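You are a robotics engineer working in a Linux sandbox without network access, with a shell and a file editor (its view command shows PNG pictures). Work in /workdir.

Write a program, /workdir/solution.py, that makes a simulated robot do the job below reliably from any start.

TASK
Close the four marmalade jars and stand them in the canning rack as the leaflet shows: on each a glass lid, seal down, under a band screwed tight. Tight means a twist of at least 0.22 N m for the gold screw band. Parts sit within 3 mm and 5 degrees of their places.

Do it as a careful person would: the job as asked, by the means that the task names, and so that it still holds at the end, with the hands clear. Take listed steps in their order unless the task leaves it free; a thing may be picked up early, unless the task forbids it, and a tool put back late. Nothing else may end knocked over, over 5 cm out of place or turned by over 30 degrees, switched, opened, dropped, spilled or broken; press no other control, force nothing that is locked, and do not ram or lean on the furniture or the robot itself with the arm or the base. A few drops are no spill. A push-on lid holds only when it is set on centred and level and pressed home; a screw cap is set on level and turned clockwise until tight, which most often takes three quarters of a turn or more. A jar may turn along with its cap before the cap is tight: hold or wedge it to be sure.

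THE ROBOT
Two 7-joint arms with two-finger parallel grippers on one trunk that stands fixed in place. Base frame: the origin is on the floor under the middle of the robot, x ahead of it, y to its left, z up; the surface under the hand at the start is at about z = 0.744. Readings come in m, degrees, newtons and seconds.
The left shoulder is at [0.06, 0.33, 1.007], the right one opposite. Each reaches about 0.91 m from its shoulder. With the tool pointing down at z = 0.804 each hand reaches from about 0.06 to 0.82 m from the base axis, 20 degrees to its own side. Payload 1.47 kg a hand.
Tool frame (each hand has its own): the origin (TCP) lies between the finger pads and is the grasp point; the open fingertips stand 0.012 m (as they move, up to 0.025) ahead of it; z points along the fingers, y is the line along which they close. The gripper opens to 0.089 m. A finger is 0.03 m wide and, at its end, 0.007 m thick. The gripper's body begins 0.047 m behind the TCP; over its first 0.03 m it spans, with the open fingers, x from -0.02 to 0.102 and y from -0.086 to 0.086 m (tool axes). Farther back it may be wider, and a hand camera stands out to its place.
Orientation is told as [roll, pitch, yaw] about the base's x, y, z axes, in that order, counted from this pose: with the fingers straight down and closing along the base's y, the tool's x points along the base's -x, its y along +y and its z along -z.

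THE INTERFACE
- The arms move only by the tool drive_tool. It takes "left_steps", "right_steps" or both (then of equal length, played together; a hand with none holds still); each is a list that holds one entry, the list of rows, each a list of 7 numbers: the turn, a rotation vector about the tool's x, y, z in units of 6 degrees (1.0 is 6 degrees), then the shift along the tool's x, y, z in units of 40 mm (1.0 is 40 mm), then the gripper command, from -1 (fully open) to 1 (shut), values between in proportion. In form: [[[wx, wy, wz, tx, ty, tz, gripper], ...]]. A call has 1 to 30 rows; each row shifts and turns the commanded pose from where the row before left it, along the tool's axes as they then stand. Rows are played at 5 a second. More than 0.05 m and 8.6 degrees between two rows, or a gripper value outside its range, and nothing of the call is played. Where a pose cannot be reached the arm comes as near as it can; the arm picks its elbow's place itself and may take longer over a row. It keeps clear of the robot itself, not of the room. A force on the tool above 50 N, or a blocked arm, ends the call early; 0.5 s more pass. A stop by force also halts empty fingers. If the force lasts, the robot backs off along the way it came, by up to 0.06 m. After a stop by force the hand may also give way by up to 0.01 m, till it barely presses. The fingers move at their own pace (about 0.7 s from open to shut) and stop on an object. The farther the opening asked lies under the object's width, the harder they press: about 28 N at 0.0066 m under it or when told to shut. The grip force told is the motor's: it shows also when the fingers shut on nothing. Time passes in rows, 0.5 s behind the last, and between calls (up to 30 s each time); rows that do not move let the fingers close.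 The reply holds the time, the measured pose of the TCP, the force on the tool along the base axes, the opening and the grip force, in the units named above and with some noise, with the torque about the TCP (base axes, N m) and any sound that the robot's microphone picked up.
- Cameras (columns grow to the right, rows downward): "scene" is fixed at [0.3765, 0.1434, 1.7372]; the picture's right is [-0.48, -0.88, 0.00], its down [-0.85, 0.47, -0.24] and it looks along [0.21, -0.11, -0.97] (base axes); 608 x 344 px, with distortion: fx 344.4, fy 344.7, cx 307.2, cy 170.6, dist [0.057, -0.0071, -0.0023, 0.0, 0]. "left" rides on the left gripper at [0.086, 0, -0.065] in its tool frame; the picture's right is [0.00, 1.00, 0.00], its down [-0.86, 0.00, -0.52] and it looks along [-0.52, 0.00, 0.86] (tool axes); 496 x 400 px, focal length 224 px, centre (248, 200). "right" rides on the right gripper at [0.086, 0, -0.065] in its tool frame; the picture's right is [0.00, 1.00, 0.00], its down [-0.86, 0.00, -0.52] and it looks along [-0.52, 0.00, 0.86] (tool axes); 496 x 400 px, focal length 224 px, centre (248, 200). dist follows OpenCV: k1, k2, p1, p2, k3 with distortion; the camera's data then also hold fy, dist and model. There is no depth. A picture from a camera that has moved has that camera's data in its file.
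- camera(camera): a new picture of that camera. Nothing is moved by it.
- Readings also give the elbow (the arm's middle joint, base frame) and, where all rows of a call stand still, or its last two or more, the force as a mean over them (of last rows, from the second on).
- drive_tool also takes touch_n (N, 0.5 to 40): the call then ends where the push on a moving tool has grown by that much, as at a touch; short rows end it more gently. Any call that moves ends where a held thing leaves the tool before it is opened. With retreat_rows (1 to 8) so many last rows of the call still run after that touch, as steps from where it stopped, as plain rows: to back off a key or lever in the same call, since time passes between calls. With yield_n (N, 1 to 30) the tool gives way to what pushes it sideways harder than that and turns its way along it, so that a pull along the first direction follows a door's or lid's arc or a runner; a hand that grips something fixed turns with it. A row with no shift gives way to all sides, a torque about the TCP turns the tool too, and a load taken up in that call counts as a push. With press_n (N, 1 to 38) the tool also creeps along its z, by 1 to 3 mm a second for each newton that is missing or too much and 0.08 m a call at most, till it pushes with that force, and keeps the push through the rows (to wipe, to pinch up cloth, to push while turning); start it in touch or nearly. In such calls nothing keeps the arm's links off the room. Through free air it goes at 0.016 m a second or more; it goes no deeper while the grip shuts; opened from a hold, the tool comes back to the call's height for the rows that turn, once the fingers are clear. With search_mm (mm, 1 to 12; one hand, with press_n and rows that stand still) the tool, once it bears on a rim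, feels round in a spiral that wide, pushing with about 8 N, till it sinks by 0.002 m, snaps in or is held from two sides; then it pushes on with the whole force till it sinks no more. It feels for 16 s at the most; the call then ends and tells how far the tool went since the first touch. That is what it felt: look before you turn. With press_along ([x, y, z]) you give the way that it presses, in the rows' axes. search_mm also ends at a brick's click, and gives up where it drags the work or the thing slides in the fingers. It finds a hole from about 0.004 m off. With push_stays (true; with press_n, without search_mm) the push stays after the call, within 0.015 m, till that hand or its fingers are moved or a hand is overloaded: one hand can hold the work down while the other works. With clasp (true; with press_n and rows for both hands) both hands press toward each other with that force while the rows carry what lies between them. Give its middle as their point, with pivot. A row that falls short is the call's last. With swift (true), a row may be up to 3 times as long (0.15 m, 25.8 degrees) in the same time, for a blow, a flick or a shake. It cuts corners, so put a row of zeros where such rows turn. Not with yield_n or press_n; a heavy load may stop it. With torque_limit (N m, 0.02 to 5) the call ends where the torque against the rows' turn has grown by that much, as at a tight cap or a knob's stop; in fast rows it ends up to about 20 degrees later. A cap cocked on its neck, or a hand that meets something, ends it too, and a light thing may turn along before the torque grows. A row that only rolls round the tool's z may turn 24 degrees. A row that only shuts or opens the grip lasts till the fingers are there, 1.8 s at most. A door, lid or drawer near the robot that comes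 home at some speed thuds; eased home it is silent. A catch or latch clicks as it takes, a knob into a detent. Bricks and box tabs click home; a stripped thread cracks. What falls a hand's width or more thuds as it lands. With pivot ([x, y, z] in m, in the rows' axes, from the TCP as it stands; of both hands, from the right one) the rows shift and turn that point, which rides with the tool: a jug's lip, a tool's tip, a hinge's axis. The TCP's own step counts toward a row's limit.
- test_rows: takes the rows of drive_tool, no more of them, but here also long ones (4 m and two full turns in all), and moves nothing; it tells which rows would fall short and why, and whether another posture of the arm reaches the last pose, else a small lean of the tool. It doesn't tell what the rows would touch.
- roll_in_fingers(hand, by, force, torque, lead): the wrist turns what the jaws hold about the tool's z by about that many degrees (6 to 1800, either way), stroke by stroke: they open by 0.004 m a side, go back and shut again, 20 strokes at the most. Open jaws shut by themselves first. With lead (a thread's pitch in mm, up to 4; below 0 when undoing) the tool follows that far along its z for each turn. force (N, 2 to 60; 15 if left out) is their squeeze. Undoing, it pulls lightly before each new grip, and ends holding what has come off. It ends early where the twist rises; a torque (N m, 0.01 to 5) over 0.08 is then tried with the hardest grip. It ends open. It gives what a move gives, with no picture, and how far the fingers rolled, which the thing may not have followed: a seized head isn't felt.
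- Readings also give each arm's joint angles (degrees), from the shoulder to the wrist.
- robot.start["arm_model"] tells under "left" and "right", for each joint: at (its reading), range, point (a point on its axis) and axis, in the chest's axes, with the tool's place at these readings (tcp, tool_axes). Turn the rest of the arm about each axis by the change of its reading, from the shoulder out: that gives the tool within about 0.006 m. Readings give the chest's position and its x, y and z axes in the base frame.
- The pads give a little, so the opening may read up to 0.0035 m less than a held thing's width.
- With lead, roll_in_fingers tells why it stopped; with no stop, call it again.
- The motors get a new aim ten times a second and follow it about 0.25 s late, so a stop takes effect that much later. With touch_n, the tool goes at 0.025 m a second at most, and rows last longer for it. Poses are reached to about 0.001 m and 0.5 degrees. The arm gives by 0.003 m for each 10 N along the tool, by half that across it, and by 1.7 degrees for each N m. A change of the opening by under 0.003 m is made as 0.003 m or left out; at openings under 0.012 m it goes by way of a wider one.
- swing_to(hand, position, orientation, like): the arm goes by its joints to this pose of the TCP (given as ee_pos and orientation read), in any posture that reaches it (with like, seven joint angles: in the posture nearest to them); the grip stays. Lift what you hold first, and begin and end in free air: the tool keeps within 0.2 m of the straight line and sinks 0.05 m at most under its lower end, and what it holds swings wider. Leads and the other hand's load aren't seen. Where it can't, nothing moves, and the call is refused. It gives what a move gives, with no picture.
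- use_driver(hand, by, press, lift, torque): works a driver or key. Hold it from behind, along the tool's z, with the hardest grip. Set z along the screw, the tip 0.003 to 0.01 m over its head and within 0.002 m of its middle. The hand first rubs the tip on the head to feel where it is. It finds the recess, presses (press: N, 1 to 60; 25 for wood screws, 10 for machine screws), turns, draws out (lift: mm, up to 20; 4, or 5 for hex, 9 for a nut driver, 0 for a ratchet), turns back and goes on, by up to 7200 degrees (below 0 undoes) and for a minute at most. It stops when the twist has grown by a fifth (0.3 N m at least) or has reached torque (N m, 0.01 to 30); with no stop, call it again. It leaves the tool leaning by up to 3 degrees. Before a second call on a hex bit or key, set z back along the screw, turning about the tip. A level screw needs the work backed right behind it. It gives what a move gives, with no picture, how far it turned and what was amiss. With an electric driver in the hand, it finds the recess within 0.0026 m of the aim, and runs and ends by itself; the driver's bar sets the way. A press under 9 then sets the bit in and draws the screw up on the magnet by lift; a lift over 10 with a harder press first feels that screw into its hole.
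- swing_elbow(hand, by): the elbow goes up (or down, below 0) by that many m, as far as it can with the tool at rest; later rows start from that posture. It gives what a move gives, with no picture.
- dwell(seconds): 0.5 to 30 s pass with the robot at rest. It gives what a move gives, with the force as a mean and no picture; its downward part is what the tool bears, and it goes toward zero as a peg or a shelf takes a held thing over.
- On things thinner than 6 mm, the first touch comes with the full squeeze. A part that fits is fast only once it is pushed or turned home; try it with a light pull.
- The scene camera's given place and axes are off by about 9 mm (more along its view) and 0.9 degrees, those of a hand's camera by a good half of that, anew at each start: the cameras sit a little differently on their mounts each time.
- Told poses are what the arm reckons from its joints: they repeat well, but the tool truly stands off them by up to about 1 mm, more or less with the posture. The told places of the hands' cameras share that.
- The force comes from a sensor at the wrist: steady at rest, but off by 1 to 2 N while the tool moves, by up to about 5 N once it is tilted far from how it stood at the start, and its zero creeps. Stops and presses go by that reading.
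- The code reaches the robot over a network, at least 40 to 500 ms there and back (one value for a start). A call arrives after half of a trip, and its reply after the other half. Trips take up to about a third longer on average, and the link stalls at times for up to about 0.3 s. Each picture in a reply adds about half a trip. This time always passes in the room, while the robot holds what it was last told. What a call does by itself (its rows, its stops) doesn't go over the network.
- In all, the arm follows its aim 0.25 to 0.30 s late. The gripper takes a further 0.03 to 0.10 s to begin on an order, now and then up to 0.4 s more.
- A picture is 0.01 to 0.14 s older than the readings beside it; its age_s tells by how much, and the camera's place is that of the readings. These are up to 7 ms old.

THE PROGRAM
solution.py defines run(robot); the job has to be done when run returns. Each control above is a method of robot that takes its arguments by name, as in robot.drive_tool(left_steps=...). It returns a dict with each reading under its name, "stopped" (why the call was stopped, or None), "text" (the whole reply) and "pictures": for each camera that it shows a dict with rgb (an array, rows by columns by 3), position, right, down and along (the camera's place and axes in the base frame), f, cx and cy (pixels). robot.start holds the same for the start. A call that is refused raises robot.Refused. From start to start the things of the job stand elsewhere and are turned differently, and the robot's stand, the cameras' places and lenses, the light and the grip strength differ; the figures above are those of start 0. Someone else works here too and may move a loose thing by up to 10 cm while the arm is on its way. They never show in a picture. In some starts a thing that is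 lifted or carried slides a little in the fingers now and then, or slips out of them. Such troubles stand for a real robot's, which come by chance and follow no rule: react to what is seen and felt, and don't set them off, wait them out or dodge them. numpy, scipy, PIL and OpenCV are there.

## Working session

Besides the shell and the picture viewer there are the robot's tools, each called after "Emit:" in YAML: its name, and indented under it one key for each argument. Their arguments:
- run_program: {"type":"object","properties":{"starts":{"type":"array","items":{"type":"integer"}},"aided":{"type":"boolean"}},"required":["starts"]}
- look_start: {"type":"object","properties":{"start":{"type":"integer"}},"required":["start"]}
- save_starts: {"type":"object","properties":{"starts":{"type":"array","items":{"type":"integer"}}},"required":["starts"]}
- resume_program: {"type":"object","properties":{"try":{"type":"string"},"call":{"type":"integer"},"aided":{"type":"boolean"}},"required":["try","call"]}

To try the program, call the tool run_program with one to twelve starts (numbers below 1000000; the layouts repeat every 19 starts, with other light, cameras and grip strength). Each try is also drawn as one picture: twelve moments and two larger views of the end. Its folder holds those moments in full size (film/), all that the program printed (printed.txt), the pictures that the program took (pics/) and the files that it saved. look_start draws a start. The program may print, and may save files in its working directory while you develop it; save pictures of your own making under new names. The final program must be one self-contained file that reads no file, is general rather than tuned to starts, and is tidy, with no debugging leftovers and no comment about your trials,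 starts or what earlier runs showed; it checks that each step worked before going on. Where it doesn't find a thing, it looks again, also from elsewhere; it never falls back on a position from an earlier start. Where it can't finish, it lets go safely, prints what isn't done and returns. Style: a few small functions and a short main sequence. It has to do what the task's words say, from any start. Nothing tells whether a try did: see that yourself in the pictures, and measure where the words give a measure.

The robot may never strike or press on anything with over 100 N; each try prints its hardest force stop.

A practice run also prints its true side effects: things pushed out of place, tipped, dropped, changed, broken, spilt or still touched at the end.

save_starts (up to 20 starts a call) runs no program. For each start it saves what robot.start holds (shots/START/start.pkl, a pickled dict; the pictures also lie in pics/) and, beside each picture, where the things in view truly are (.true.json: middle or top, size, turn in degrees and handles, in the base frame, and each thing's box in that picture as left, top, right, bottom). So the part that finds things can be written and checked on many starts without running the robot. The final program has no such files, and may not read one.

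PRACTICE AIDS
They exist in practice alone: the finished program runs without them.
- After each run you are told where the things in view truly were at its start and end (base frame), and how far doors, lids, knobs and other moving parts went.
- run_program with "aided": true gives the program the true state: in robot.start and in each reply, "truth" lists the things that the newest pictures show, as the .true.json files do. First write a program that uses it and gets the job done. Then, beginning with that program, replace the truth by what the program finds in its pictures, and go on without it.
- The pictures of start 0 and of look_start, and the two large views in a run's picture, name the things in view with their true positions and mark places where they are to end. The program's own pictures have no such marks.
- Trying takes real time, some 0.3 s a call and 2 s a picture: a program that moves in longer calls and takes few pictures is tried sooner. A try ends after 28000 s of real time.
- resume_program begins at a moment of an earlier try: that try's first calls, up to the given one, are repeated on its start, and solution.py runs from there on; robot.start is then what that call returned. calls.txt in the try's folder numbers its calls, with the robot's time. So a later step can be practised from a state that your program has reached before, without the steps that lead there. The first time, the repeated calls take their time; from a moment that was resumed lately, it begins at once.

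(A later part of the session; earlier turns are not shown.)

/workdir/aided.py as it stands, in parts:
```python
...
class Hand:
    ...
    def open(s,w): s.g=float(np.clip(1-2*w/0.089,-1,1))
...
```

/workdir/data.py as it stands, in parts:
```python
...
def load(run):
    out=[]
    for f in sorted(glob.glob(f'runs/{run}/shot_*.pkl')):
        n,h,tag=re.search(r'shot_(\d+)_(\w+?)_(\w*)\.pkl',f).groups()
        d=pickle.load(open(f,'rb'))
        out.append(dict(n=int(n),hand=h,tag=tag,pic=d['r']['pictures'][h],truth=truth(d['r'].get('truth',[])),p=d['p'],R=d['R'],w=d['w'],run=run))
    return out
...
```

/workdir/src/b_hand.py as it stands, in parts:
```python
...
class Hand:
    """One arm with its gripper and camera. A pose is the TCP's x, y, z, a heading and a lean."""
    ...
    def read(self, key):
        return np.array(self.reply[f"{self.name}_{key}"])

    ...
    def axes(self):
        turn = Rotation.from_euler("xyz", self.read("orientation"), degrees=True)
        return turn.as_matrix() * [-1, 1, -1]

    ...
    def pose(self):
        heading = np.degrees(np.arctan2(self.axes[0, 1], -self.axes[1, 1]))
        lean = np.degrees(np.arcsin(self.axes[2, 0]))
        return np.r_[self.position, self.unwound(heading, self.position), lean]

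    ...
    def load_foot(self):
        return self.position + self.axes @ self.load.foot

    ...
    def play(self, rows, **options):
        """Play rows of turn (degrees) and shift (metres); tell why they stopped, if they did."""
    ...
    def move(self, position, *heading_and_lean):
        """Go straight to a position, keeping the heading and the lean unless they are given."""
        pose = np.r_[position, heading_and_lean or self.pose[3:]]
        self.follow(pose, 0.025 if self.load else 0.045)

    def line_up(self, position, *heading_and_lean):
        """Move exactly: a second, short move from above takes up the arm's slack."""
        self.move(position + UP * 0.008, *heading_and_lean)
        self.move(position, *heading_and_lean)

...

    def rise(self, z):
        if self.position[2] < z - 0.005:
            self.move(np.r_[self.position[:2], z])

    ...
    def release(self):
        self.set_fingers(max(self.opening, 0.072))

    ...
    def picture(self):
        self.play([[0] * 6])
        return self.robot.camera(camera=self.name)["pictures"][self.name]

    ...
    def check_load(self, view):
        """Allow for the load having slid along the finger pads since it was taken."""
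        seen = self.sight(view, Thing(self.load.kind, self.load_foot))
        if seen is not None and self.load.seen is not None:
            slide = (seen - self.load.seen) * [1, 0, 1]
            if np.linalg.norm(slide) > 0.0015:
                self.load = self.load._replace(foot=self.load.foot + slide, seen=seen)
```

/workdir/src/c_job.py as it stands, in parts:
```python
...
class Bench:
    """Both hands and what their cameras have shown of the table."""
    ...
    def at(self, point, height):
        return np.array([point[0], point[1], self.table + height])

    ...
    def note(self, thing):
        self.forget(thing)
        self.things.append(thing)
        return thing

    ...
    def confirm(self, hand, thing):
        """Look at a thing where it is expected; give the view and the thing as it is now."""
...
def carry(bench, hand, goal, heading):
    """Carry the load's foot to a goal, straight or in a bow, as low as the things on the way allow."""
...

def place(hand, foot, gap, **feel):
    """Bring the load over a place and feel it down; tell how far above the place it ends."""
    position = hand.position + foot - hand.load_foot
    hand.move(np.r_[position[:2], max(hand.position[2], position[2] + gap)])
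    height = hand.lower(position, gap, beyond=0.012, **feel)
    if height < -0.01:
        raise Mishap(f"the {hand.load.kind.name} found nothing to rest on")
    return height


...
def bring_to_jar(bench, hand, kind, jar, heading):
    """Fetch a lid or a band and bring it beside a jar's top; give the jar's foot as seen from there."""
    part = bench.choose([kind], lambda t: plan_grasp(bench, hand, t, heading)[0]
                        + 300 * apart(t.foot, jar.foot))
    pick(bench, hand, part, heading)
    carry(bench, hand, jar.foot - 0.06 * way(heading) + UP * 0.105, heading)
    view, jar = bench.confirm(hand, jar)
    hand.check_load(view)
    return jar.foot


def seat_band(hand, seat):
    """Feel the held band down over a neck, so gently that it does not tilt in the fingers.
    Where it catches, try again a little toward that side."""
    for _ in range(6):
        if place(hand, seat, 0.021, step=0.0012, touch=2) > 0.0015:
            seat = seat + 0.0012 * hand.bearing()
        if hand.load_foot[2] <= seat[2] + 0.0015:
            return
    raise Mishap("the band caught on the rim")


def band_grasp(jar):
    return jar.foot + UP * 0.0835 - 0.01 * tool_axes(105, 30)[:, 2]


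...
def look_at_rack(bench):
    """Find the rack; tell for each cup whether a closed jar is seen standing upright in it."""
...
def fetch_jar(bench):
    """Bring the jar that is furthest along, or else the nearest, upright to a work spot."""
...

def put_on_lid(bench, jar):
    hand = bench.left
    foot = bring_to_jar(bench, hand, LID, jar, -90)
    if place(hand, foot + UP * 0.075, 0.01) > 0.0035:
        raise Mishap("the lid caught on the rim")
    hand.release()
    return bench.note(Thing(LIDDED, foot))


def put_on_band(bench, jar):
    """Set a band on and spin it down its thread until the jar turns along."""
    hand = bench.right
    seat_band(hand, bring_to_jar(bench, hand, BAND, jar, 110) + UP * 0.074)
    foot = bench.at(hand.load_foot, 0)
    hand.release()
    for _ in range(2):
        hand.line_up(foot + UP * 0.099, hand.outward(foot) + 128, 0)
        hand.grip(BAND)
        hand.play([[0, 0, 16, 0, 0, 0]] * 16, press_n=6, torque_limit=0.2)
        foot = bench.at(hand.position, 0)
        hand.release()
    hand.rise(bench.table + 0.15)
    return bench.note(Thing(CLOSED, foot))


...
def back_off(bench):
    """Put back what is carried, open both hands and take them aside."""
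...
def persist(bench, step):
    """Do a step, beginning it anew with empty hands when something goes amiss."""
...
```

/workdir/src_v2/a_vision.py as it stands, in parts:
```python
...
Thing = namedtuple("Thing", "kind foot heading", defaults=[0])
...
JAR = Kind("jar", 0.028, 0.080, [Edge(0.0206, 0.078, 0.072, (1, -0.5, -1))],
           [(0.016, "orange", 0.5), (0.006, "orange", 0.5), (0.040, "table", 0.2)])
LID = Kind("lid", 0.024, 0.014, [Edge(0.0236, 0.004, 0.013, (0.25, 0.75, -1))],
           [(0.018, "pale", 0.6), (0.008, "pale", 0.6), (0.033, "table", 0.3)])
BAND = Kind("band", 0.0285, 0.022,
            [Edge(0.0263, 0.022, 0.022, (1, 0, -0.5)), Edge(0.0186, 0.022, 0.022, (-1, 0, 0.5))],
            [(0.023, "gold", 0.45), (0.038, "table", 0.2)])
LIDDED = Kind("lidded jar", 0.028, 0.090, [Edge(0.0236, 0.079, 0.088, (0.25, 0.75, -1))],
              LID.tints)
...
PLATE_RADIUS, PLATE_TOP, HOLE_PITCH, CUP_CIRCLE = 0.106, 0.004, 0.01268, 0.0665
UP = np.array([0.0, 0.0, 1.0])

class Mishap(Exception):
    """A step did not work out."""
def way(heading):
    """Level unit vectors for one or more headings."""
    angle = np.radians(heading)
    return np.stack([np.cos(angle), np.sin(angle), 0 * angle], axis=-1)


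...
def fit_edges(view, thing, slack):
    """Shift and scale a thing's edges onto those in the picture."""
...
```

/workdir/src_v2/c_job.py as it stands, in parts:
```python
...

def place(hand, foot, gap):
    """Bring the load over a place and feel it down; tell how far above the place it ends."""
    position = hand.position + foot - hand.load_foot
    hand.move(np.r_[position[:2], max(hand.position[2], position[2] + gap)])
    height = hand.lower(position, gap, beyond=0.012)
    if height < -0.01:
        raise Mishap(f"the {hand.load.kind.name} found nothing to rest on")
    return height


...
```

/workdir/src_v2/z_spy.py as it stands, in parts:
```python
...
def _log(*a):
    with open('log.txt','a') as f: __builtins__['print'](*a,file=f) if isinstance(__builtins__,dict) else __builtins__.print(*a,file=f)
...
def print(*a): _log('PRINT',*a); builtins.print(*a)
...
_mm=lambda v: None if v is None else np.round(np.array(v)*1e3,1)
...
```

Emit:
run_program:
  starts: [120,121,107,123]
  aided: true

```text
start 120: the program ran to its end; ended at 910 s after 512 calls; force stops 0; side effects: none; picture: runs/031_start120/film.png
truly, at the start (base frame, m): canning rack middle [0.71, -0.045, 0.775], turned -96.0 degrees; marmalade jar middle [0.757, 0.239, 0.788], turned -112.0 degrees; glass jar lid middle [0.546, 0.013, 0.755], turned -104.0 degrees; marmalade jar middle [0.781, 0.129, 0.788], turned -124.0 degrees; glass jar lid middle [0.7, 0.14, 0.755], turned -102.0 degrees; marmalade jar middle [0.722, -0.223, 0.788], turned -85.0 degrees; glass jar lid middle [0.563, 0.183, 0.755], turned -102.0 degrees; marmalade jar middle [0.696, -0.349, 0.788], turned -75.0 degrees; glass jar lid middle [0.634, 0.179, 0.755], turned -103.0 degrees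; gold screw band middle [0.49, -0.064, 0.759], turned -91.0 degrees; gold screw band middle [0.616, -0.219, 0.759], turned -109.0 degrees; gold screw band middle [0.597, -0.305, 0.759], turned -96.0 degrees; gold screw band middle [0.502, -0.21, 0.759], turned -96.0 degrees
truly, at the end (base frame, m): canning rack middle [0.71, -0.045, 0.775], turned -96.0 degrees; marmalade jar middle [0.757, 0.239, 0.788], turned -112.0 degrees; glass jar lid middle [0.402, -0.009, 0.83], turned -107.0 degrees; marmalade jar middle [0.781, 0.129, 0.788], turned -124.0 degrees; glass jar lid middle [0.7, 0.14, 0.755], turned -102.0 degrees; marmalade jar middle [0.402, -0.01, 0.788], turned -54.0 degrees; glass jar lid middle [0.563, 0.183, 0.755], turned -102.0 degrees; marmalade jar middle [0.696, -0.349, 0.788], turned -75.0 degrees; glass jar lid middle [0.634, 0.179, 0.755], turned -103.0 degrees; gold screw band middle [0.402, -0.01, 0.832], turned -85.0 degrees; gold screw band middle [0.616, -0.219, 0.759], turned -109.0 degrees; gold screw band middle [0.597, -0.305, 0.759], turned -96.0 degrees; gold screw band middle [0.502, -0.21, 0.759], turned -96.0 degrees
_job: the band caught on the rim
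_job: the band caught on the rim
_job: the band caught on the rim

start 121: the program ran to its end; ended at 598 s after 357 calls; force stops 0; side effects: none; picture: runs/031_start121/film.png
truly, at the start (base frame, m): canning rack middle [0.697, -0.007, 0.762], turned -93.0 degrees; marmalade jar middle [0.858, 0.235, 0.774], turned -106.0 degrees; glass jar lid middle [0.515, 0.027, 0.741], turned -93.0 degrees; marmalade jar middle [0.745, 0.174, 0.774], turned -116.0 degrees; glass jar lid middle [0.632, 0.177, 0.741], turned -84.0 degrees; marmalade jar middle [0.765, -0.2, 0.774], turned -80.0 degrees; glass jar lid middle [0.538, 0.18, 0.741], turned -64.0 degrees; marmalade jar middle [0.793, -0.3, 0.774], turned -62.0 degrees; glass jar lid middle [0.749, 0.272, 0.741], turned -128.0 degrees; gold screw band middle [0.531, -0.051, 0.745], turned -82.0 degrees; gold screw band middle [0.668, -0.194, 0.745], turned -77.0 degrees; gold screw band middle [0.625, -0.307, 0.745], turned -114.0 degrees; gold screw band middle [0.567, -0.18, 0.745], turned -79.0 degrees
truly, at the end (base frame, m): canning rack middle [0.697, -0.007, 0.762], turned -93.0 degrees; marmalade jar middle [0.858, 0.235, 0.774], turned -106.0 degrees; glass jar lid middle [0.515, 0.027, 0.741], turned -93.0 degrees; marmalade jar middle [0.39, 0.01, 0.774], turned -143.0 degrees; glass jar lid middle [0.632, 0.177, 0.741], turned -84.0 degrees; marmalade jar middle [0.765, -0.2, 0.774], turned -80.0 degrees; glass jar lid middle [0.391, 0.011, 0.816], turned -55.0 degrees; marmalade jar middle [0.793, -0.3, 0.774], turned -62.0 degrees; glass jar lid middle [0.749, 0.272, 0.741], turned -128.0 degrees; gold screw band middle [0.531, -0.051, 0.745], turned -82.0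 degrees; gold screw band middle [0.668, -0.194, 0.745], turned -77.0 degrees; gold screw band middle [0.625, -0.307, 0.745], turned -114.0 degrees; gold screw band middle [0.39, 0.011, 0.819], turned -88.0 degrees
_job: the band caught on the rim

start 107: the program ran to its end; ended at 728 s after 444 calls; force stops 0; side effects: none; picture: runs/031_start107/film.png
truly, at the start (base frame, m): canning rack middle [0.682, 0.009, 0.76], turned -95.0 degrees; marmalade jar middle [0.661, 0.32, 0.773], turned -82.0 degrees; glass jar lid middle [0.489, 0.033, 0.74], turned -90.0 degrees; marmalade jar middle [0.722, 0.219, 0.773], turned -78.0 degrees; glass jar lid middle [0.647, 0.198, 0.74], turned -99.0 degrees; marmalade jar middle [0.739, -0.167, 0.773], turned -95.0 degrees; glass jar lid middle [0.49, 0.104, 0.74], turned -86.0 degrees; marmalade jar middle [0.792, -0.262, 0.773], turned -90.0 degrees; glass jar lid middle [0.553, 0.196, 0.74], turned -84.0 degrees; gold screw band middle [0.486, -0.044, 0.744], turned -100.0 degrees; gold screw band middle [0.628, -0.175, 0.744], turned -69.0 degrees; gold screw band middle [0.611, -0.283, 0.744], turned -116.0 degrees; gold screw band middle [0.499, -0.19, 0.744], turned -79.0 degrees
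truly, at the end (base frame, m): canning rack middle [0.682, 0.009, 0.76], turned -95.0 degrees; marmalade jar middle [0.661, 0.32, 0.773], turned -82.0 degrees; glass jar lid middle [0.372, 0.012, 0.815], turned -64.0 degrees; marmalade jar middle [0.722, 0.219, 0.773], turned -78.0 degrees; glass jar lid middle [0.647, 0.198, 0.74], turned -99.0 degrees; marmalade jar middle [0.372, 0.011, 0.773], turned -62.0 degrees; glass jar lid middle [0.49, 0.104, 0.74], turned -86.0 degrees; marmalade jar middle [0.792, -0.262, 0.773], turned -90.0 degrees; glass jar lid middle [0.553, 0.196, 0.74], turned -84.0 degrees; gold screw band middle [0.368, 0.109, 0.744], turned 137.0 degrees; gold screw band middle [0.628, -0.175, 0.744], turned -69.0 degrees; gold screw band middle [0.611, -0.283, 0.744], turned -116.0 degrees; gold screw band middle [0.499, -0.19, 0.744], turned -79.0 degrees
_job: the band caught on the rim

start 123: the program ran to its end; ended at 811 s after 449 calls; force stops 0; side effects: none; picture: runs/031_start123/film.png
truly, at the start (base frame, m): canning rack middle [0.69, 0.023, 0.771], turned -96.0 degrees; marmalade jar middle [0.727, 0.338, 0.784], turned -80.0 degrees; glass jar lid middle [0.52, 0.077, 0.751], turned -103.0 degrees; marmalade jar middle [0.774, 0.225, 0.784], turned -125.0 degrees; glass jar lid middle [0.674, 0.193, 0.751], turned -85.0 degrees; marmalade jar middle [0.784, -0.17, 0.784], turned -83.0 degrees; glass jar lid middle [0.55, 0.241, 0.751], turned -121.0 degrees; marmalade jar middle [0.723, -0.268, 0.784], turned -104.0 degrees; glass jar lid middle [0.63, 0.29, 0.751], turned -94.0 degrees; gold screw band middle [0.515, -0.038, 0.755], turned -87.0 degrees; gold screw band middle [0.654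, -0.156, 0.755], turned -110.0 degrees; gold screw band middle [0.623, -0.282, 0.755], turned -111.0 degrees; gold screw band middle [0.53, -0.165, 0.755], turned -117.0 degrees
truly, at the end (base frame, m): canning rack middle [0.69, 0.023, 0.771], turned -96.0 degrees; marmalade jar middle [0.727, 0.338, 0.784], turned -80.0 degrees; glass jar lid middle [0.388, -0.001, 0.826], turned -124.0 degrees; marmalade jar middle [0.774, 0.225, 0.784], turned -125.0 degrees; glass jar lid middle [0.674, 0.193, 0.751], turned -85.0 degrees; marmalade jar middle [0.784, -0.17, 0.784], turned -83.0 degrees; glass jar lid middle [0.55, 0.241, 0.751], turned -121.0 degrees; marmalade jar middle [0.388, -0.001, 0.784], turned -55.0 degrees; glass jar lid middle [0.63, 0.29, 0.751], turned -94.0 degrees; gold screw band middle [0.515, -0.038, 0.755], turned -87.0 degrees; gold screw band middle [0.654, -0.156, 0.755], turned -110.0 degrees; gold screw band middle [0.623, -0.282, 0.755], turned -111.0 degrees; gold screw band middle [0.388, -0.001, 0.829], turned -115.0 degrees
_job: the band caught on the rim
_job: the band caught on the rim
```

```bash
cd /workdir && cat > C <<'E'
#!/usr/bin/env python3
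import sys,glob,re,numpy as np
from numpy import array
for r in sorted(glob.glob(f'/workdir/runs/{sys.argv[1]}*')):
    print('\n==',r[14:],end=''); on=False
    for l in open(r+'/log.txt'):
        if l.startswith('OFFSET'): print('\n',l[7:-1],end=': '); on=True
        elif not on: continue
        elif l.startswith("PLACE ('band"):
            _,h,t,o=eval(l[6:]); print(h,end=' ')
        elif l.startswith('BEARING'):
            d,T,z=eval(l[8:]); print(f'({z-t[2]:.1f} @{np.degrees(np.arctan2(d[1],d[0])):.0f})',end=' ')
        elif l.startswith('LOOK') and l.split()[2]=='_job':
            print('tilt',re.findall(r"\('band', \[.*?0\.8\d*\], \S+ (\d+)",l),end='')
        elif l.startswith('PRINT'): print(l[6:-1],end='')
E
chmod +x C; ./C 031
```

```text
== 031_start107
 (0, 0): 5.2 (1.0 @-115) tilt ['3']
 (2, 0): 10.9 (3.6 @-96) 3.5 (0.7 @-103) tilt ['3']
 (0, 2): 13.3 (13.0 @-29) 11.8 (10.4 @13) 1.6 (-0.5 @-87) tilt ['0']
 (-2, 0): 14.4 (14.2 @97) 13.1 (12.3 @68) 4.8 (4.6 @57) -0.8 tilt ['0']
 (0, -2): 14.3 (14.3 @133) 14.1 (14.4 @84) 14.1 (14.0 @119) 14.3 (13.7 @50) 12.7 (11.8 @47) 4.8 (4.5 @65) _job: the band caught on the rim
 (3.2, 0): 13.3 (13.2 @163) 4.1 (-1.3 @-70) tilt ['0']
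 (-3.2, 0): 13.6 (13.5 @-20) 13.2 (11.5 @50) 4.0 (3.7 @-40) 3.4 (-1.1 @-70) tilt ['1']
 (0, 3.2): -1.2 tilt ['1']
 (2.5, 2.5): 13.3 (13.1 @142) 12.9 (12.9 @165) 11.9 (7.7 @-133) 3.2 (3.2 @129) 2.8 (-1.6 @-144) tilt ['0']
 (-2, 2): 12.8 (12.2 @26) 3.6 (3.5 @12) -1.3 tilt ['1']
 (2.5, -1): 13.4 (13.3 @73) 13.0 (12.9 @-6) 10.1 (10.1 @-43) 10.4 (10.2 @51) 9.6 (9.1 @-18) 0.1 tilt ['2']
 (2.6, 0): 10.2 (10.1 @-3) 10.2 (10.1 @-33) 9.8 (9.7 @2) 7.5 (3.3 @-70) 9.5 (7.9 @36) -4.5 tilt ['0']
 (4, 0): 9.8 (9.6 @-33) 9.0 (8.0 @-28) 6.9 (1.1 @29) tilt ['1']
 (0, 0): 10.5 (10.5 @-25) 10.3 (10.3 @41) 10.0 (10.0 @-54) 10.3 (10.2 @-39) 9.7 (9.2 @6) 6.3 (0.8 @65) tilt ['1']
== 031_start120
 (0, 0): -0.4 tilt ['0']
 (2, 0): 13.4 (13.0 @78) 12.5 (10.8 @16) 5.1 (-0.2 @-87) tilt ['1']
 (0, 2): 14.5 (14.4 @-115) 5.0 (4.9 @-86) 0.1 tilt ['1']
 (-2, 0): 13.5 (13.5 @-88) 4.8 (4.7 @-93) 4.0 (2.8 @-160) -0.3 tilt ['1']
 (0, -2): 13.9 (13.6 @-130) 11.8 (6.8 @174) 10.7 (5.1 @110) 11.7 (7.3 @155) 4.5 (4.4 @-108) -0.5 tilt ['1']
 (3.2, 0): 14.2 (14.1 @110) 14.0 (13.9 @-133) 14.2 (14.2 @-103) 13.8 (13.8 @-107) 14.1 (14.0 @160) 13.9 (14.0 @177) _job: the band caught on the rim
 (-3.2, 0): 0.4 tilt ['3']
 (0, 3.2): 13.9 (13.9 @-115) 12.9 (12.9 @-120) 13.0 (13.0 @-144) 13.1 (13.2 @-168) 10.9 (4.1 @65) 13.4 (13.4 @-129) _job: the band caught on the rim
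 (2.5, 2.5): 14.9 (14.8 @-131) 14.9 (13.7 @-160) 11.4 (4.7 @-97) -0.1 tilt ['1']
 (-2, 2): 14.4 (14.3 @-131) 13.4 (13.3 @-174) 11.8 (6.4 @-115) 0.2 tilt ['2']
 (2.5, -1): 14.3 (14.2 @103) 14.2 (14.1 @119) 14.1 (14.1 @-160) 14.1 (14.2 @119) 13.7 (13.7 @-137) 13.9 (13.7 @155) _job: the band caught on the rim
 (2.6, 0): 13.9 (9.0 @-160) 12.2 (5.6 @-178) -0.1 tilt ['0']
 (4, 0): -0.2 tilt ['0']
 (0, 0): 5.0 (4.8 @4) 4.3 (0.0 @-160) tilt ['1']
== 031_start121
 (0, 0): 0.1 tilt ['1']
 (2, 0): 5.3 (4.8 @174) 0.2 tilt ['1']
 (0, 2): 4.2 (3.0 @-96) 0.1 tilt ['0']
 (-2, 0): 12.0 (6.3 @174) 11.6 (6.9 @-12) 5.1 (0.1 @-160) tilt ['1']
 (0, -2): 0.1 tilt ['1']
 (3.2, 0): 13.9 (13.9 @99) 13.3 (12.1 @102) 5.1 (4.8 @68) 2.5 (-0.6 @-36) tilt ['0']
 (-3.2, 0): 14.6 (14.4 @-17) 14.7 (14.6 @-6) 14.6 (14.5 @38) 14.6 (14.5 @54) 14.6 (14.5 @-3) 6.5 (4.8 @57) _job: the band caught on the rim
 (0, 3.2): 14.6 (14.5 @-124) 5.0 (3.8 @-160) 4.6 (-0.3 @-132) tilt ['0']
 (2.5, 2.5): -0.5 tilt ['0']
 (-2, 2): 13.0 (13.1 @29) 5.3 (5.3 @-10) -0.3 tilt ['1']
 (2.5, -1): 5.2 (1.9 @42) -0.3 tilt ['1']
 (2.6, 0): 10.9 (7.1 @166) 13.4 (12.9 @-33) 12.3 (8.3 @-92) 4.4 (4.5 @42) -0.3 tilt ['1']
 (4, 0): -0.3 tilt ['1']
 (0, 0): 14.4 (14.1 @42) 4.2 (4.2 @6) -0.2 tilt ['1']
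== 031_start123
 (0, 0): -0.2 tilt ['1']
 (2, 0): 14.8 (14.7 @110) 14.7 (14.5 @144) 13.7 (13.0 @93) 14.1 (14.1 @-160) 11.8 (11.8 @-176) 10.8 (5.2 @-70) _job: the band caught on the rim
 (0, 2): 12.4 (7.5 @-70) 4.8 (0.3 @-140) tilt ['2']
 (-2, 0): 13.6 (13.6 @-13) 13.6 (13.5 @44) 13.3 (12.9 @20) 12.9 (11.5 @-11) -0.1 tilt ['2']
 (0, -2): -0.2 tilt ['1']
 (3.2, 0): 14.0 (14.0 @-144) 11.2 (5.7 @-36) 13.9 (13.5 @-178) 12.1 (12.2 @176) 0.3 tilt ['1']
 (-3.2, 0): -2.1 tilt ['1']
 (0, 3.2): 13.2 (13.2 @-160) 10.5 (7.3 @20) 12.2 (11.4 @-153) 10.7 (7.3 @29) 11.8 (10.8 @-125) 10.3 (6.4 @-115) _job: the band caught on the rim
 (2.5, 2.5): 14.8 (14.7 @-137) 13.9 (14.0 @-115) 5.6 (2.2 @-70) 6.2 (2.9 @-19) 5.1 (5.4 @163) -1.9 tilt ['0']
 (-2, 2): 8.0 (7.3 @-55) -5.1 tilt ['0']
 (2.5, -1): 7.0 (6.2 @146) 6.4 (5.5 @155) -2.1 tilt ['0']
 (2.6, 0): 5.5 (2.7 @110) 6.2 (2.8 @-160) -1.8 tilt ['0']
 (4, 0): 7.8 (7.5 @-160) 7.2 (7.0 @131) 5.8 (5.4 @-137) -1.8 tilt ['0']
 (0, 0): -6.9 tilt ['0']
```

```bash
cd /workdir && cat > t12.py <<'E'
import glob,re,numpy as np
from numpy import array
np.set_printoptions(precision=2,suppress=True,linewidth=200)
for kind in ('band','lid'):
  rows=[];O=[]
  for r in sorted(glob.glob('runs/02[7-9]_*')):
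    L=open(r+'/log.txt').read().split('\n')
    for i,l in enumerate(L):
        if l.startswith(f"PLACE ('{kind}'") and 'line_up' in L[i-3]:
            _,h,target,off=eval(l[6:])
            P=[array(eval(re.findall(r'\[.*?\]',L[j])[0]))*1e3 for j in range(i-4,i)]
            O.append([eval(re.findall(r'\[.*?\]',L[j])[1])[:2] for j in range(i-4,i)])
            goal=P[-1]-off
            rows.append([(p-goal)[:2] for p in P])
  R=array(rows); O=array(O); print(kind,R.shape); print('mean',R.mean(0).ravel()); print('std',R.std(0).ravel()); print('ori',O.mean(0).ravel(),O.std(0).ravel())
  for a in (0,1): print(np.corrcoef(R[:,:,a].T))
E
python3 t12.py; grep -m3 -h "commanded" runs/029_start107/calls.txt | cut -c1-400; python3 - <<'E'
import pickle,glob
d=pickle.load(open(glob.glob('/workdir/runs/031_start107/shot_030*')[0],'rb')); print(d['r'].keys()); print(d['r']['text'][:600])
E
```

```text
band (109, 4, 2)
mean [-0.02  0.26 -0.01 -0.19 -0.02 -0.04  0.    0.03]
std [0.42 0.36 0.43 0.43 0.41 0.37 0.52 0.55]
ori [ 0.07 -0.02 -0.01 -0.02 -0.02 -0.02 -0.02 -0.  ] [0.17 0.17 0.19 0.17 0.21 0.17 0.19 0.18]
[[ 1.   -0.33  0.09  0.17]
 [-0.33  1.   -0.42 -0.14]
 [ 0.09 -0.42  1.    0.18]
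 [ 0.17 -0.14  0.18  1.  ]]
[[ 1.   -0.53  0.16  0.06]
 [-0.53  1.   -0.45 -0.16]
 [ 0.16 -0.45  1.    0.1 ]
 [ 0.06 -0.16  0.1   1.  ]]
lid (108, 4, 2)
mean [ 0.02 -0.25 -0.01  0.29  0.03 -0.02  0.35 -0.26]
std [0.47 0.37 0.39 0.41 0.39 0.4  0.32 0.34]
ori [-0.08  0.47  0.01  0.44  0.02  0.42  0.01  0.44] [0.17 2.5  0.19 2.51 0.21 2.5  0.21 2.52]
[[ 1.   -0.29  0.13  0.  ]
 [-0.29  1.   -0.4  -0.06]
 [ 0.13 -0.4   1.    0.22]
 [ 0.   -0.06  0.22  1.  ]]
[[ 1.   -0.54  0.2   0.03]
 [-0.54  1.   -0.52 -0.24]
 [ 0.2  -0.52  1.    0.16]
 [ 0.03 -0.24  0.16  1.  ]]
dict_keys(['stopped', 'text', 'taken', 'truth', 'pictures'])
taken
```

```bash
cd /workdir && cat > src/x_cock.py <<'E'


def _firm(hand,seat):
    place(hand,seat,0.021)
    if hand.load_foot[2]>seat[2]+0.0015: hand.play([[0]*6]*10,press_n=8)
def _dither(hand,seat):
    position=hand.position+seat-hand.load_foot
    hand.move(np.r_[position[:2],hand.position[2]])
    hand.line_up(position+UP*0.018)
    hand.play([[0,0,0,0.002*s,0,0.0006] for s in (1,-1,-1,1)*7],touch_n=8)
    _log('MID',_mm(hand.load_foot[2]-seat[2]))
    hand.play([[0]*6]*6,press_n=6)
def _job(bench):
    look_at_rack(bench); jar=fetch_jar(bench)
    if jar.kind is JAR: jar=put_on_lid(bench,jar)
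    hand=bench.right
    foot=bring_to_jar(bench,hand,BAND,jar,110)
    while _offs:
        f,o=_offs.pop(0); _log('OFFSET',f.__name__,o)
        seat=foot+UP*0.074
        f(hand,seat+hand.axes[:,:2]@o/1e3*[1,1,0])
        h=hand.load_foot[2]-seat[2]
        q=fit_edges(hand.view(), Thing(BAND, hand.load_foot), 0.12).quality
        _log('END',_mm(h),round(q,2))
        if h>0.002 or q<0.55: _firm(hand,seat); hand.play([[0]*6]*6,press_n=6); hand.picture()
        hand.rise(bench.table+0.135)
        carry(bench, hand, foot - 0.06 * way(110) + UP * 0.105, 110)
        view, j = bench.confirm(hand, Thing(LIDDED,foot)); hand.check_load(view); foot=j.foot
_offs=[(f,o) for o in [(0,0),(1.3,1),(-1.3,-1),(0,1.6),(2,0),(-2,0),(-2.8,0.5),(2.8,0.5)] for f in (_dither,_firm)]
def _run(robot):
    bench=Bench(robot); persist(bench,calibrate); persist(bench,_job); back_off(bench)
E
cat > C <<'E'
#!/usr/bin/env python3
import sys,glob,re,numpy as np
from numpy import array
T={}
for r in sorted(glob.glob(f'/workdir/runs/{sys.argv[1]}*')):
    c=None
    for l in open(r+'/log.txt'):
        if l.startswith('OFFSET'): c=[]; T.setdefault(l[8:-1],[]).append(c)
        elif c is None: continue
        elif l.startswith("PLACE ('band") and not c: c.append(str(eval(l[6:])[1]))
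        elif l[:3] in('MID','END'): c.append(l[4:-1])
        elif l.startswith('LOOK') and l.split()[2]=='_job': c.append('t'+''.join(re.findall(r"\('band', \[[^]]*0\.8\d*\], \S+ (\d+)",l)))
        elif l.startswith('PRINT'): c.append(l[12:40].strip())
for k in sorted(T,key=lambda k:k[0]): print(f'{k:20}',' | '.join(f"{' '.join(c):22}" for c in T[k]))
E
./mk z_spy x_cock
```

```text
(no output)
```

Emit:
run_program:
  starts: [114,121,115,123]
  aided: true

```text
start 114: the program ran to its end; ended at 991 s after 602 calls; force stops 0; side effects: none; picture: runs/032_start114/film.png
truly, at the start (base frame, m): canning rack middle [0.706, -0.035, 0.766], turned -96.0 degrees; marmalade jar middle [0.775, 0.251, 0.778], turned -105.0 degrees; glass jar lid middle [0.531, 0.022, 0.745], turned -80.0 degrees; marmalade jar middle [0.739, 0.131, 0.778], turned -102.0 degrees; glass jar lid middle [0.641, 0.142, 0.745], turned -110.0 degrees; marmalade jar middle [0.702, -0.222, 0.778], turned -84.0 degrees; glass jar lid middle [0.451, 0.034, 0.745], turned -117.0 degrees; marmalade jar middle [0.795, -0.227, 0.778], turned -73.0 degrees; glass jar lid middle [0.669, 0.272, 0.745], turned -103.0 degrees; gold screw band middle [0.528, -0.057, 0.749], turned -96.0 degrees; gold screw band middle [0.598, -0.209, 0.749], turned -93.0 degrees; gold screw band middle [0.564, -0.313, 0.749], turned -84.0 degrees; gold screw band middle [0.443, -0.088, 0.749], turned -77.0 degrees
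truly, at the end (base frame, m): canning rack middle [0.706, -0.035, 0.766], turned -96.0 degrees; marmalade jar middle [0.775, 0.251, 0.778], turned -105.0 degrees; glass jar lid middle [0.531, 0.022, 0.745], turned -80.0 degrees; marmalade jar middle [0.739, 0.131, 0.778], turned -102.0 degrees; glass jar lid middle [0.641, 0.142, 0.745], turned -110.0 degrees; marmalade jar middle [0.399, 0.002, 0.778], turned -50.0 degrees; glass jar lid middle [0.399, 0.001, 0.82], turned -105.0 degrees; marmalade jar middle [0.795, -0.227, 0.778], turned -73.0 degrees; glass jar lid middle [0.669, 0.272, 0.745], turned -103.0 degrees; gold screw band middle [0.528, -0.057, 0.749], turned -96.0 degrees; gold screw band middle [0.597, -0.209, 0.749], turned -93.0 degrees; gold screw band middle [0.564, -0.313, 0.749], turned -84.0 degrees; gold screw band middle [0.399, 0.002, 0.823], turned -62.0 degrees
_job: the lidded jar is not where it was
_job: the lidded jar is not where it was
_job: the lidded jar is not where it was
_job: the lidded jar is not where it was
_job: the lidded jar is not where it was

start 121: the program ran to its end; ended at 587 s after 370 calls; force stops 0; side effects: none; picture: runs/032_start121/film.png
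truly, at the start (base frame, m): canning rack middle [0.697, -0.007, 0.762], turned -93.0 degrees; marmalade jar middle [0.858, 0.235, 0.774], turned -106.0 degrees; glass jar lid middle [0.515, 0.027, 0.741], turned -93.0 degrees; marmalade jar middle [0.745, 0.174, 0.774], turned -116.0 degrees; glass jar lid middle [0.632, 0.177, 0.741], turned -84.0 degrees; marmalade jar middle [0.765, -0.2, 0.774], turned -80.0 degrees; glass jar lid middle [0.538, 0.18, 0.741], turned -64.0 degrees; marmalade jar middle [0.793, -0.3, 0.774], turned -62.0 degrees; glass jar lid middle [0.749, 0.272, 0.741], turned -128.0 degrees; gold screw band middle [0.531, -0.051, 0.745], turned -82.0 degrees; gold screw band middle [0.668, -0.194, 0.745], turned -77.0 degrees; gold screw band middle [0.625, -0.307, 0.745], turned -114.0 degrees; gold screw band middle [0.567, -0.18, 0.745], turned -79.0 degrees
truly, at the end (base frame, m): canning rack middle [0.697, -0.007, 0.762], turned -93.0 degrees; marmalade jar middle [0.858, 0.235, 0.774], turned -106.0 degrees; glass jar lid middle [0.515, 0.027, 0.741], turned -93.0 degrees; marmalade jar middle [0.405, -0.004, 0.774], turned -140.0 degrees; glass jar lid middle [0.632, 0.177, 0.741], turned -84.0 degrees; marmalade jar middle [0.765, -0.2, 0.774], turned -80.0 degrees; glass jar lid middle [0.412, -0.008, 0.82], turned -44.0 degrees; marmalade jar middle [0.793, -0.3, 0.774], turned -62.0 degrees; glass jar lid middle [0.749, 0.272, 0.741], turned -128.0 degrees; gold screw band middle [0.531, -0.051, 0.745], turned -82.0 degrees; gold screw band middle [0.668, -0.194, 0.745], turned -77.0 degrees; gold screw band middle [0.625, -0.307, 0.745], turned -114.0 degrees; gold screw band middle [0.569, -0.183, 0.745], turned -89.0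 degrees

start 115: the program ran to its end; ended at 1109 s after 563 calls; force stops 0; side effects: none; picture: runs/032_start115/film.png
truly, at the start (base frame, m): canning rack middle [0.709, -0.073, 0.77], turned -99.0 degrees; marmalade jar middle [0.892, 0.177, 0.782], turned -118.0 degrees; glass jar lid middle [0.516, -0.003, 0.749], turned -103.0 degrees; marmalade jar middle [0.77, 0.107, 0.782], turned -125.0 degrees; glass jar lid middle [0.669, 0.104, 0.749], turned -114.0 degrees; marmalade jar middle [0.719, -0.259, 0.782], turned -89.0 degrees; glass jar lid middle [0.569, 0.07, 0.749], turned -85.0 degrees; marmalade jar middle [0.704, -0.354, 0.782], turned -87.0 degrees; glass jar lid middle [0.683, 0.235, 0.749], turned -64.0 degrees; gold screw band middle [0.501, -0.097, 0.753], turned -102.0 degrees; gold screw band middle [0.611, -0.228, 0.753], turned -107.0 degrees; gold screw band middle [0.59, -0.369, 0.753], turned -89.0 degrees; gold screw band middle [0.476, -0.181, 0.753], turned -85.0 degrees
truly, at the end (base frame, m): canning rack middle [0.709, -0.073, 0.77], turned -99.0 degrees; marmalade jar middle [0.892, 0.177, 0.782], turned -118.0 degrees; glass jar lid middle [0.357, 0.061, 0.828], turned -112.0 degrees; marmalade jar middle [0.355, 0.055, 0.782], turned -167.0 degrees; glass jar lid middle [0.669, 0.104, 0.749], turned -114.0 degrees; marmalade jar middle [0.39, 0.009, 0.782], turned -19.0 degrees; glass jar lid middle [0.39, 0.009, 0.824], turned -96.0 degrees; marmalade jar middle [0.704, -0.354, 0.782], turned -87.0 degrees; glass jar lid middle [0.683, 0.235, 0.749], turned -64.0 degrees; gold screw band middle [0.55, -0.112, 0.753], turned -93.0 degrees; gold screw band middle [0.611, -0.228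, 0.753], turned -107.0 degrees; gold screw band middle [0.59, -0.369, 0.753], turned -89.0 degrees; gold screw band middle [0.476, -0.182, 0.753], turned -85.0 degrees
_job: the lidded jar is not where it was
_job: the fingers met something on their way to the band
_job: the lidded jar is not where it was

start 123: the program ran to its end; ended at 1357 s after 776 calls; force stops 0; side effects: none; picture: runs/032_start123/film.png
truly, at the start (base frame, m): canning rack middle [0.69, 0.023, 0.771], turned -96.0 degrees; marmalade jar middle [0.727, 0.338, 0.784], turned -80.0 degrees; glass jar lid middle [0.52, 0.077, 0.751], turned -103.0 degrees; marmalade jar middle [0.774, 0.225, 0.784], turned -125.0 degrees; glass jar lid middle [0.674, 0.193, 0.751], turned -85.0 degrees; marmalade jar middle [0.784, -0.17, 0.784], turned -83.0 degrees; glass jar lid middle [0.55, 0.241, 0.751], turned -121.0 degrees; marmalade jar middle [0.723, -0.268, 0.784], turned -104.0 degrees; glass jar lid middle [0.63, 0.29, 0.751], turned -94.0 degrees; gold screw band middle [0.515, -0.038, 0.755], turned -87.0 degrees; gold screw band middle [0.654, -0.156, 0.755], turned -110.0 degrees; gold screw band middle [0.623, -0.282, 0.755], turned -111.0 degrees; gold screw band middle [0.53, -0.165, 0.755], turned -117.0 degrees
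truly, at the end (base frame, m): canning rack middle [0.69, 0.023, 0.771], turned -96.0 degrees; marmalade jar middle [0.727, 0.338, 0.784], turned -80.0 degrees; glass jar lid middle [0.331, 0.058, 0.829], turned -128.0 degrees; marmalade jar middle [0.774, 0.225, 0.784], turned -125.0 degrees; glass jar lid middle [0.674, 0.193, 0.751], turned -85.0 degrees; marmalade jar middle [0.378, 0.002, 0.784], turned -53.0 degrees; glass jar lid middle [0.378, 0.002, 0.826], turned -126.0 degrees; marmalade jar middle [0.334, 0.054, 0.784], turned -71.0 degrees; glass jar lid middle [0.63, 0.29, 0.751], turned -94.0 degrees; gold screw band middle [0.515, -0.038, 0.755], turned -87.0 degrees; gold screw band middle [0.654, -0.156, 0.755], turned -110.0 degrees; gold screw band middle [0.623, -0.282, 0.755], turned -111.0 degrees; gold screw band middle [0.532, -0.165, 0.755], turned -116.0 degrees
_job: the lidded jar is not where it was
_job: the lidded jar is not where it was
_job: the lidded jar is not where it was
_job: the lidded jar is not where it was
_job: the lidded jar is not where it was
_job: the lidded jar is not where it was
_job: the lidded jar is not where it was
```

```bash
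cd /workdir && ./C 032
```

```text
dither (0, 0)        -0.2 t0 -0.3 0.92      | 1.7 t0 -0.2 0.93       | 1.4 t0 -0.5 0.9        | 1.6 t0 -0.1 0.78      
dither (1.3, 1)      1.4 t0 -0.5 0.89       | 2.0 t2 0.5 0.77        | 1.3 t1 -0.4 0.89       | 0.6 t0 0.2 0.8        
dither (-1.3, -1)    0.4 t1 0.3 0.82        | 0.9 t1 -1.2 0.9        | 0.4 t0 -1.8 0.92       | 0.5 t1 0.4 0.79       
dither (0, 1.6)      6.8 t1 6.4 0.74 t1     | 5.0 t1 4.7 0.88 t0     | 1.0 t2 0.8 0.72        | 5.2 t0 5.0 0.95 t0 the lidded jar is not where
dither (2, 0)        1.0 t1 1.2 0.86        | 0.4 t1 0.1 0.78        | 6.3 t0 6.3 0.9 t0      | 5.8 t0 5.8 0.89 t0    
dither (-2, 0)       1.4 t1 1.3 0.78        | 1.5 t1 -0.9 0.88       | 5.9 t0 5.9 0.89 t0     | 5.9 t0 5.9 0.93 t0    
dither (-2.8, 0.5)   21.6 t00 21.5 0.93 t00 the lidded jar is not where | 0.3 t1 0.3 0.91        | 5.9 t1 5.9 0.82 t0     | 17.6 t0 7.4 0.88 t1 the lidded jar is not where the lidded jar is not where the lidded jar is not where the lidded jar is not where the lidded jar is not where the lidded jar is not where
dither (2.8, 0.5)    21.8 t00 21.6 0.94 t00 the lidded jar is not where | 0.6 t0 0.3 0.89        | 5.6 t1 5.6 0.82 t1    
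firm (0, 0)          -0.4 t0 -0.4 0.91      | -0.4 t0 -0.4 0.88      | -0.4 t1 -0.4 0.93      | 0.2 t0 0.2 0.96       
firm (1.3, 1)        5.8 t2 4.8 0.57 t1     | 6.0 t2 -0.5 0.72       | 4.6 t7 1.6 0.28 t0     | 5.2 t0 0.2 0.95       
firm (-1.3, -1)      6.7 t2 5.8 0.65 t2     | -0.1 t0 -0.1 0.88      | -0.0 t0 -0.0 0.94      | 6.8 t1 5.4 0.81 t0    
firm (0, 1.6)        7.1 t1 6.4 0.8 t1      | 5.4 t0 5.4 0.92 t0 the lidded jar is not where the fingers met something on | 14.4 t0 0.9 0.92       | 5.8 t0 5.9 0.93 t0    
firm (2, 0)          1.1 t1 1.1 0.85        | 5.1 t1 -0.8 0.74       | 6.3 t0 6.2 0.86 t0     | 5.7 t0 5.5 0.88 t0    
firm (-2, 0)         13.2 t1 1.3 0.79 the lidded jar is not where | -0.9 t1 -0.9 0.91      | 14.9 t1 5.7 0.83 t0    | 7.7 t1 7.6 0.75 t1    
firm (-2.8, 0.5)     21.8 t00 21.8 0.92 t00 the lidded jar is not where | 16.5 t3 14.6 0.47 t0   | 13.9 t0 5.7 0.79 t1   
firm (2.8, 0.5)      21.5 t00 21.5 0.95 t00 the lidded jar is not where | 14.2 t0 -0.9 0.88 the lidded jar is not where | 5.6 t1 5.3 0.81 t1    
```

```bash
cd /workdir && cp src_v2/b_hand.py src/b_hand.py && python3 - <<'E'
p='src/c_job.py'; s=open(p).read()
s=s.replace("def place(hand, foot, gap, **feel):","def place(hand, foot, gap):")
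s=s.replace("beyond=0.012, **feel)","beyond=0.012)")
old=s[s.index("def seat_band"):s.index("def band_grasp")]
s=s.replace(old,'''def settle(bench, hand, seat):
    """Ease a lid or a band home onto the height of its seat and let go; give the jar's foot."""
    too_high = bench.table + seat + 0.0025
    for search in ({}, {"search_mm": 3}):
        if hand.load_foot[2] > too_high:
            hand.play([[0] * 6] * 10, press_n=8, press_along=(-hand.axes[2]).tolist(), **search)
    if hand.load_foot[2] > too_high:
        raise Mishap(f"the {hand.load.kind.name} caught on the rim")
    foot = bench.at(hand.load_foot, 0)
    hand.release()
    return foot


''')
old=s[s.index("def put_on_lid"):s.index("    for _ in range(2):\n        hand.line_up(foot")]
s=s.replace(old,'''def put_on_lid(bench, jar):
    foot = bring_to_jar(bench, bench.left, LID, jar, -90)
    place(bench.left, foot + UP * LID_SEAT, 0.01)
    return bench.note(Thing(LIDDED, settle(bench, bench.left, LID_SEAT)))


def put_on_band(bench, jar):
    """Set a band on and spin it down its thread until the jar turns along."""
    hand = bench.right
    foot = bring_to_jar(bench, hand, BAND, jar, 110)
    hand.sway_down(hand.position + foot + UP * BAND_SEAT - hand.load_foot, 0.018)
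    foot = settle(bench, hand, BAND_SEAT)
''')
s=s.replace('''    """Fetch a lid or a band and bring it beside a jar's top; give the jar's foot as seen from there."""''','''    """Fetch a lid or a band to just beside a jar; give the jar's foot as seen from there."""''')
open(p,'w').write(s)
p='src/b_hand.py'; s=open(p).read()
s=s.replace('''    def rise(self, z):''','''    def sway_down(self, position, gap):
        """Sink slowly to a position, swaying so that no edge catches the load and tilts it."""
        self.line_up(position + UP * gap)
        shifts = np.outer((1, -1, -1, 1) * 7, 0.002 * way(self.pose[3])) - UP * gap / 28
        self.play(np.c_[0 * shifts, shifts @ self.axes], touch_n=8)

    def rise(self, z):''')
open(p,'w').write(s)
p='src/a_vision.py'; s=open(p).read()
s=s.replace("UP = np.array","LID_SEAT, BAND_SEAT = 0.075, 0.074  # above the jar's foot, the band not yet screwed down\nUP = np.array")
open(p,'w').write(s)
E
cat > src/x_cock.py <<'E'


_sway=Hand.sway_down
def _sw(hand,position,gap):
    rng=np.random.default_rng(int(hand.reply['time_s']*10))
    a=rng.uniform(0,2*np.pi); o=np.round([2.3*np.cos(a),1.5*np.sin(a)],1)
    _sway(hand,position+hand.axes[:,:2]@o/1e3*[1,1,0],gap)
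    _log('OFFSET',o,_mm(hand.position[2]-position[2])); hand.picture()
Hand.sway_down=_sw
E
cat > C <<'E'
#!/usr/bin/env python3
import sys,glob,re
for r in sorted(glob.glob(f'/workdir/runs/{sys.argv[1]}*')):
    print('\n'+r[-3:],end=' ')
    for l in open(r+'/log.txt'):
        w=l.split()
        if l.startswith('OFFSET'): print('|',l[7:-1],end=' ')
        elif l.startswith('LOOK') and w[2].endswith('_sw'): print('t'+''.join(re.findall(r"\('band', \[[^]]*0\.8\d*\], \S+ (\d+)",l)),end=' ')
        elif l[:2]=='r ' and w[2]=='put_on_band.settle': print('S' if 'since' in l else 'P',end=' ')
        elif l[:2]=='r ' and w[2].startswith('put_on_band.grip'): print(re.search(r' w 0.0(\S*)',l).group(1),end=' ')
E
./mk z_spy x_cock
```

```text
(no output)
```

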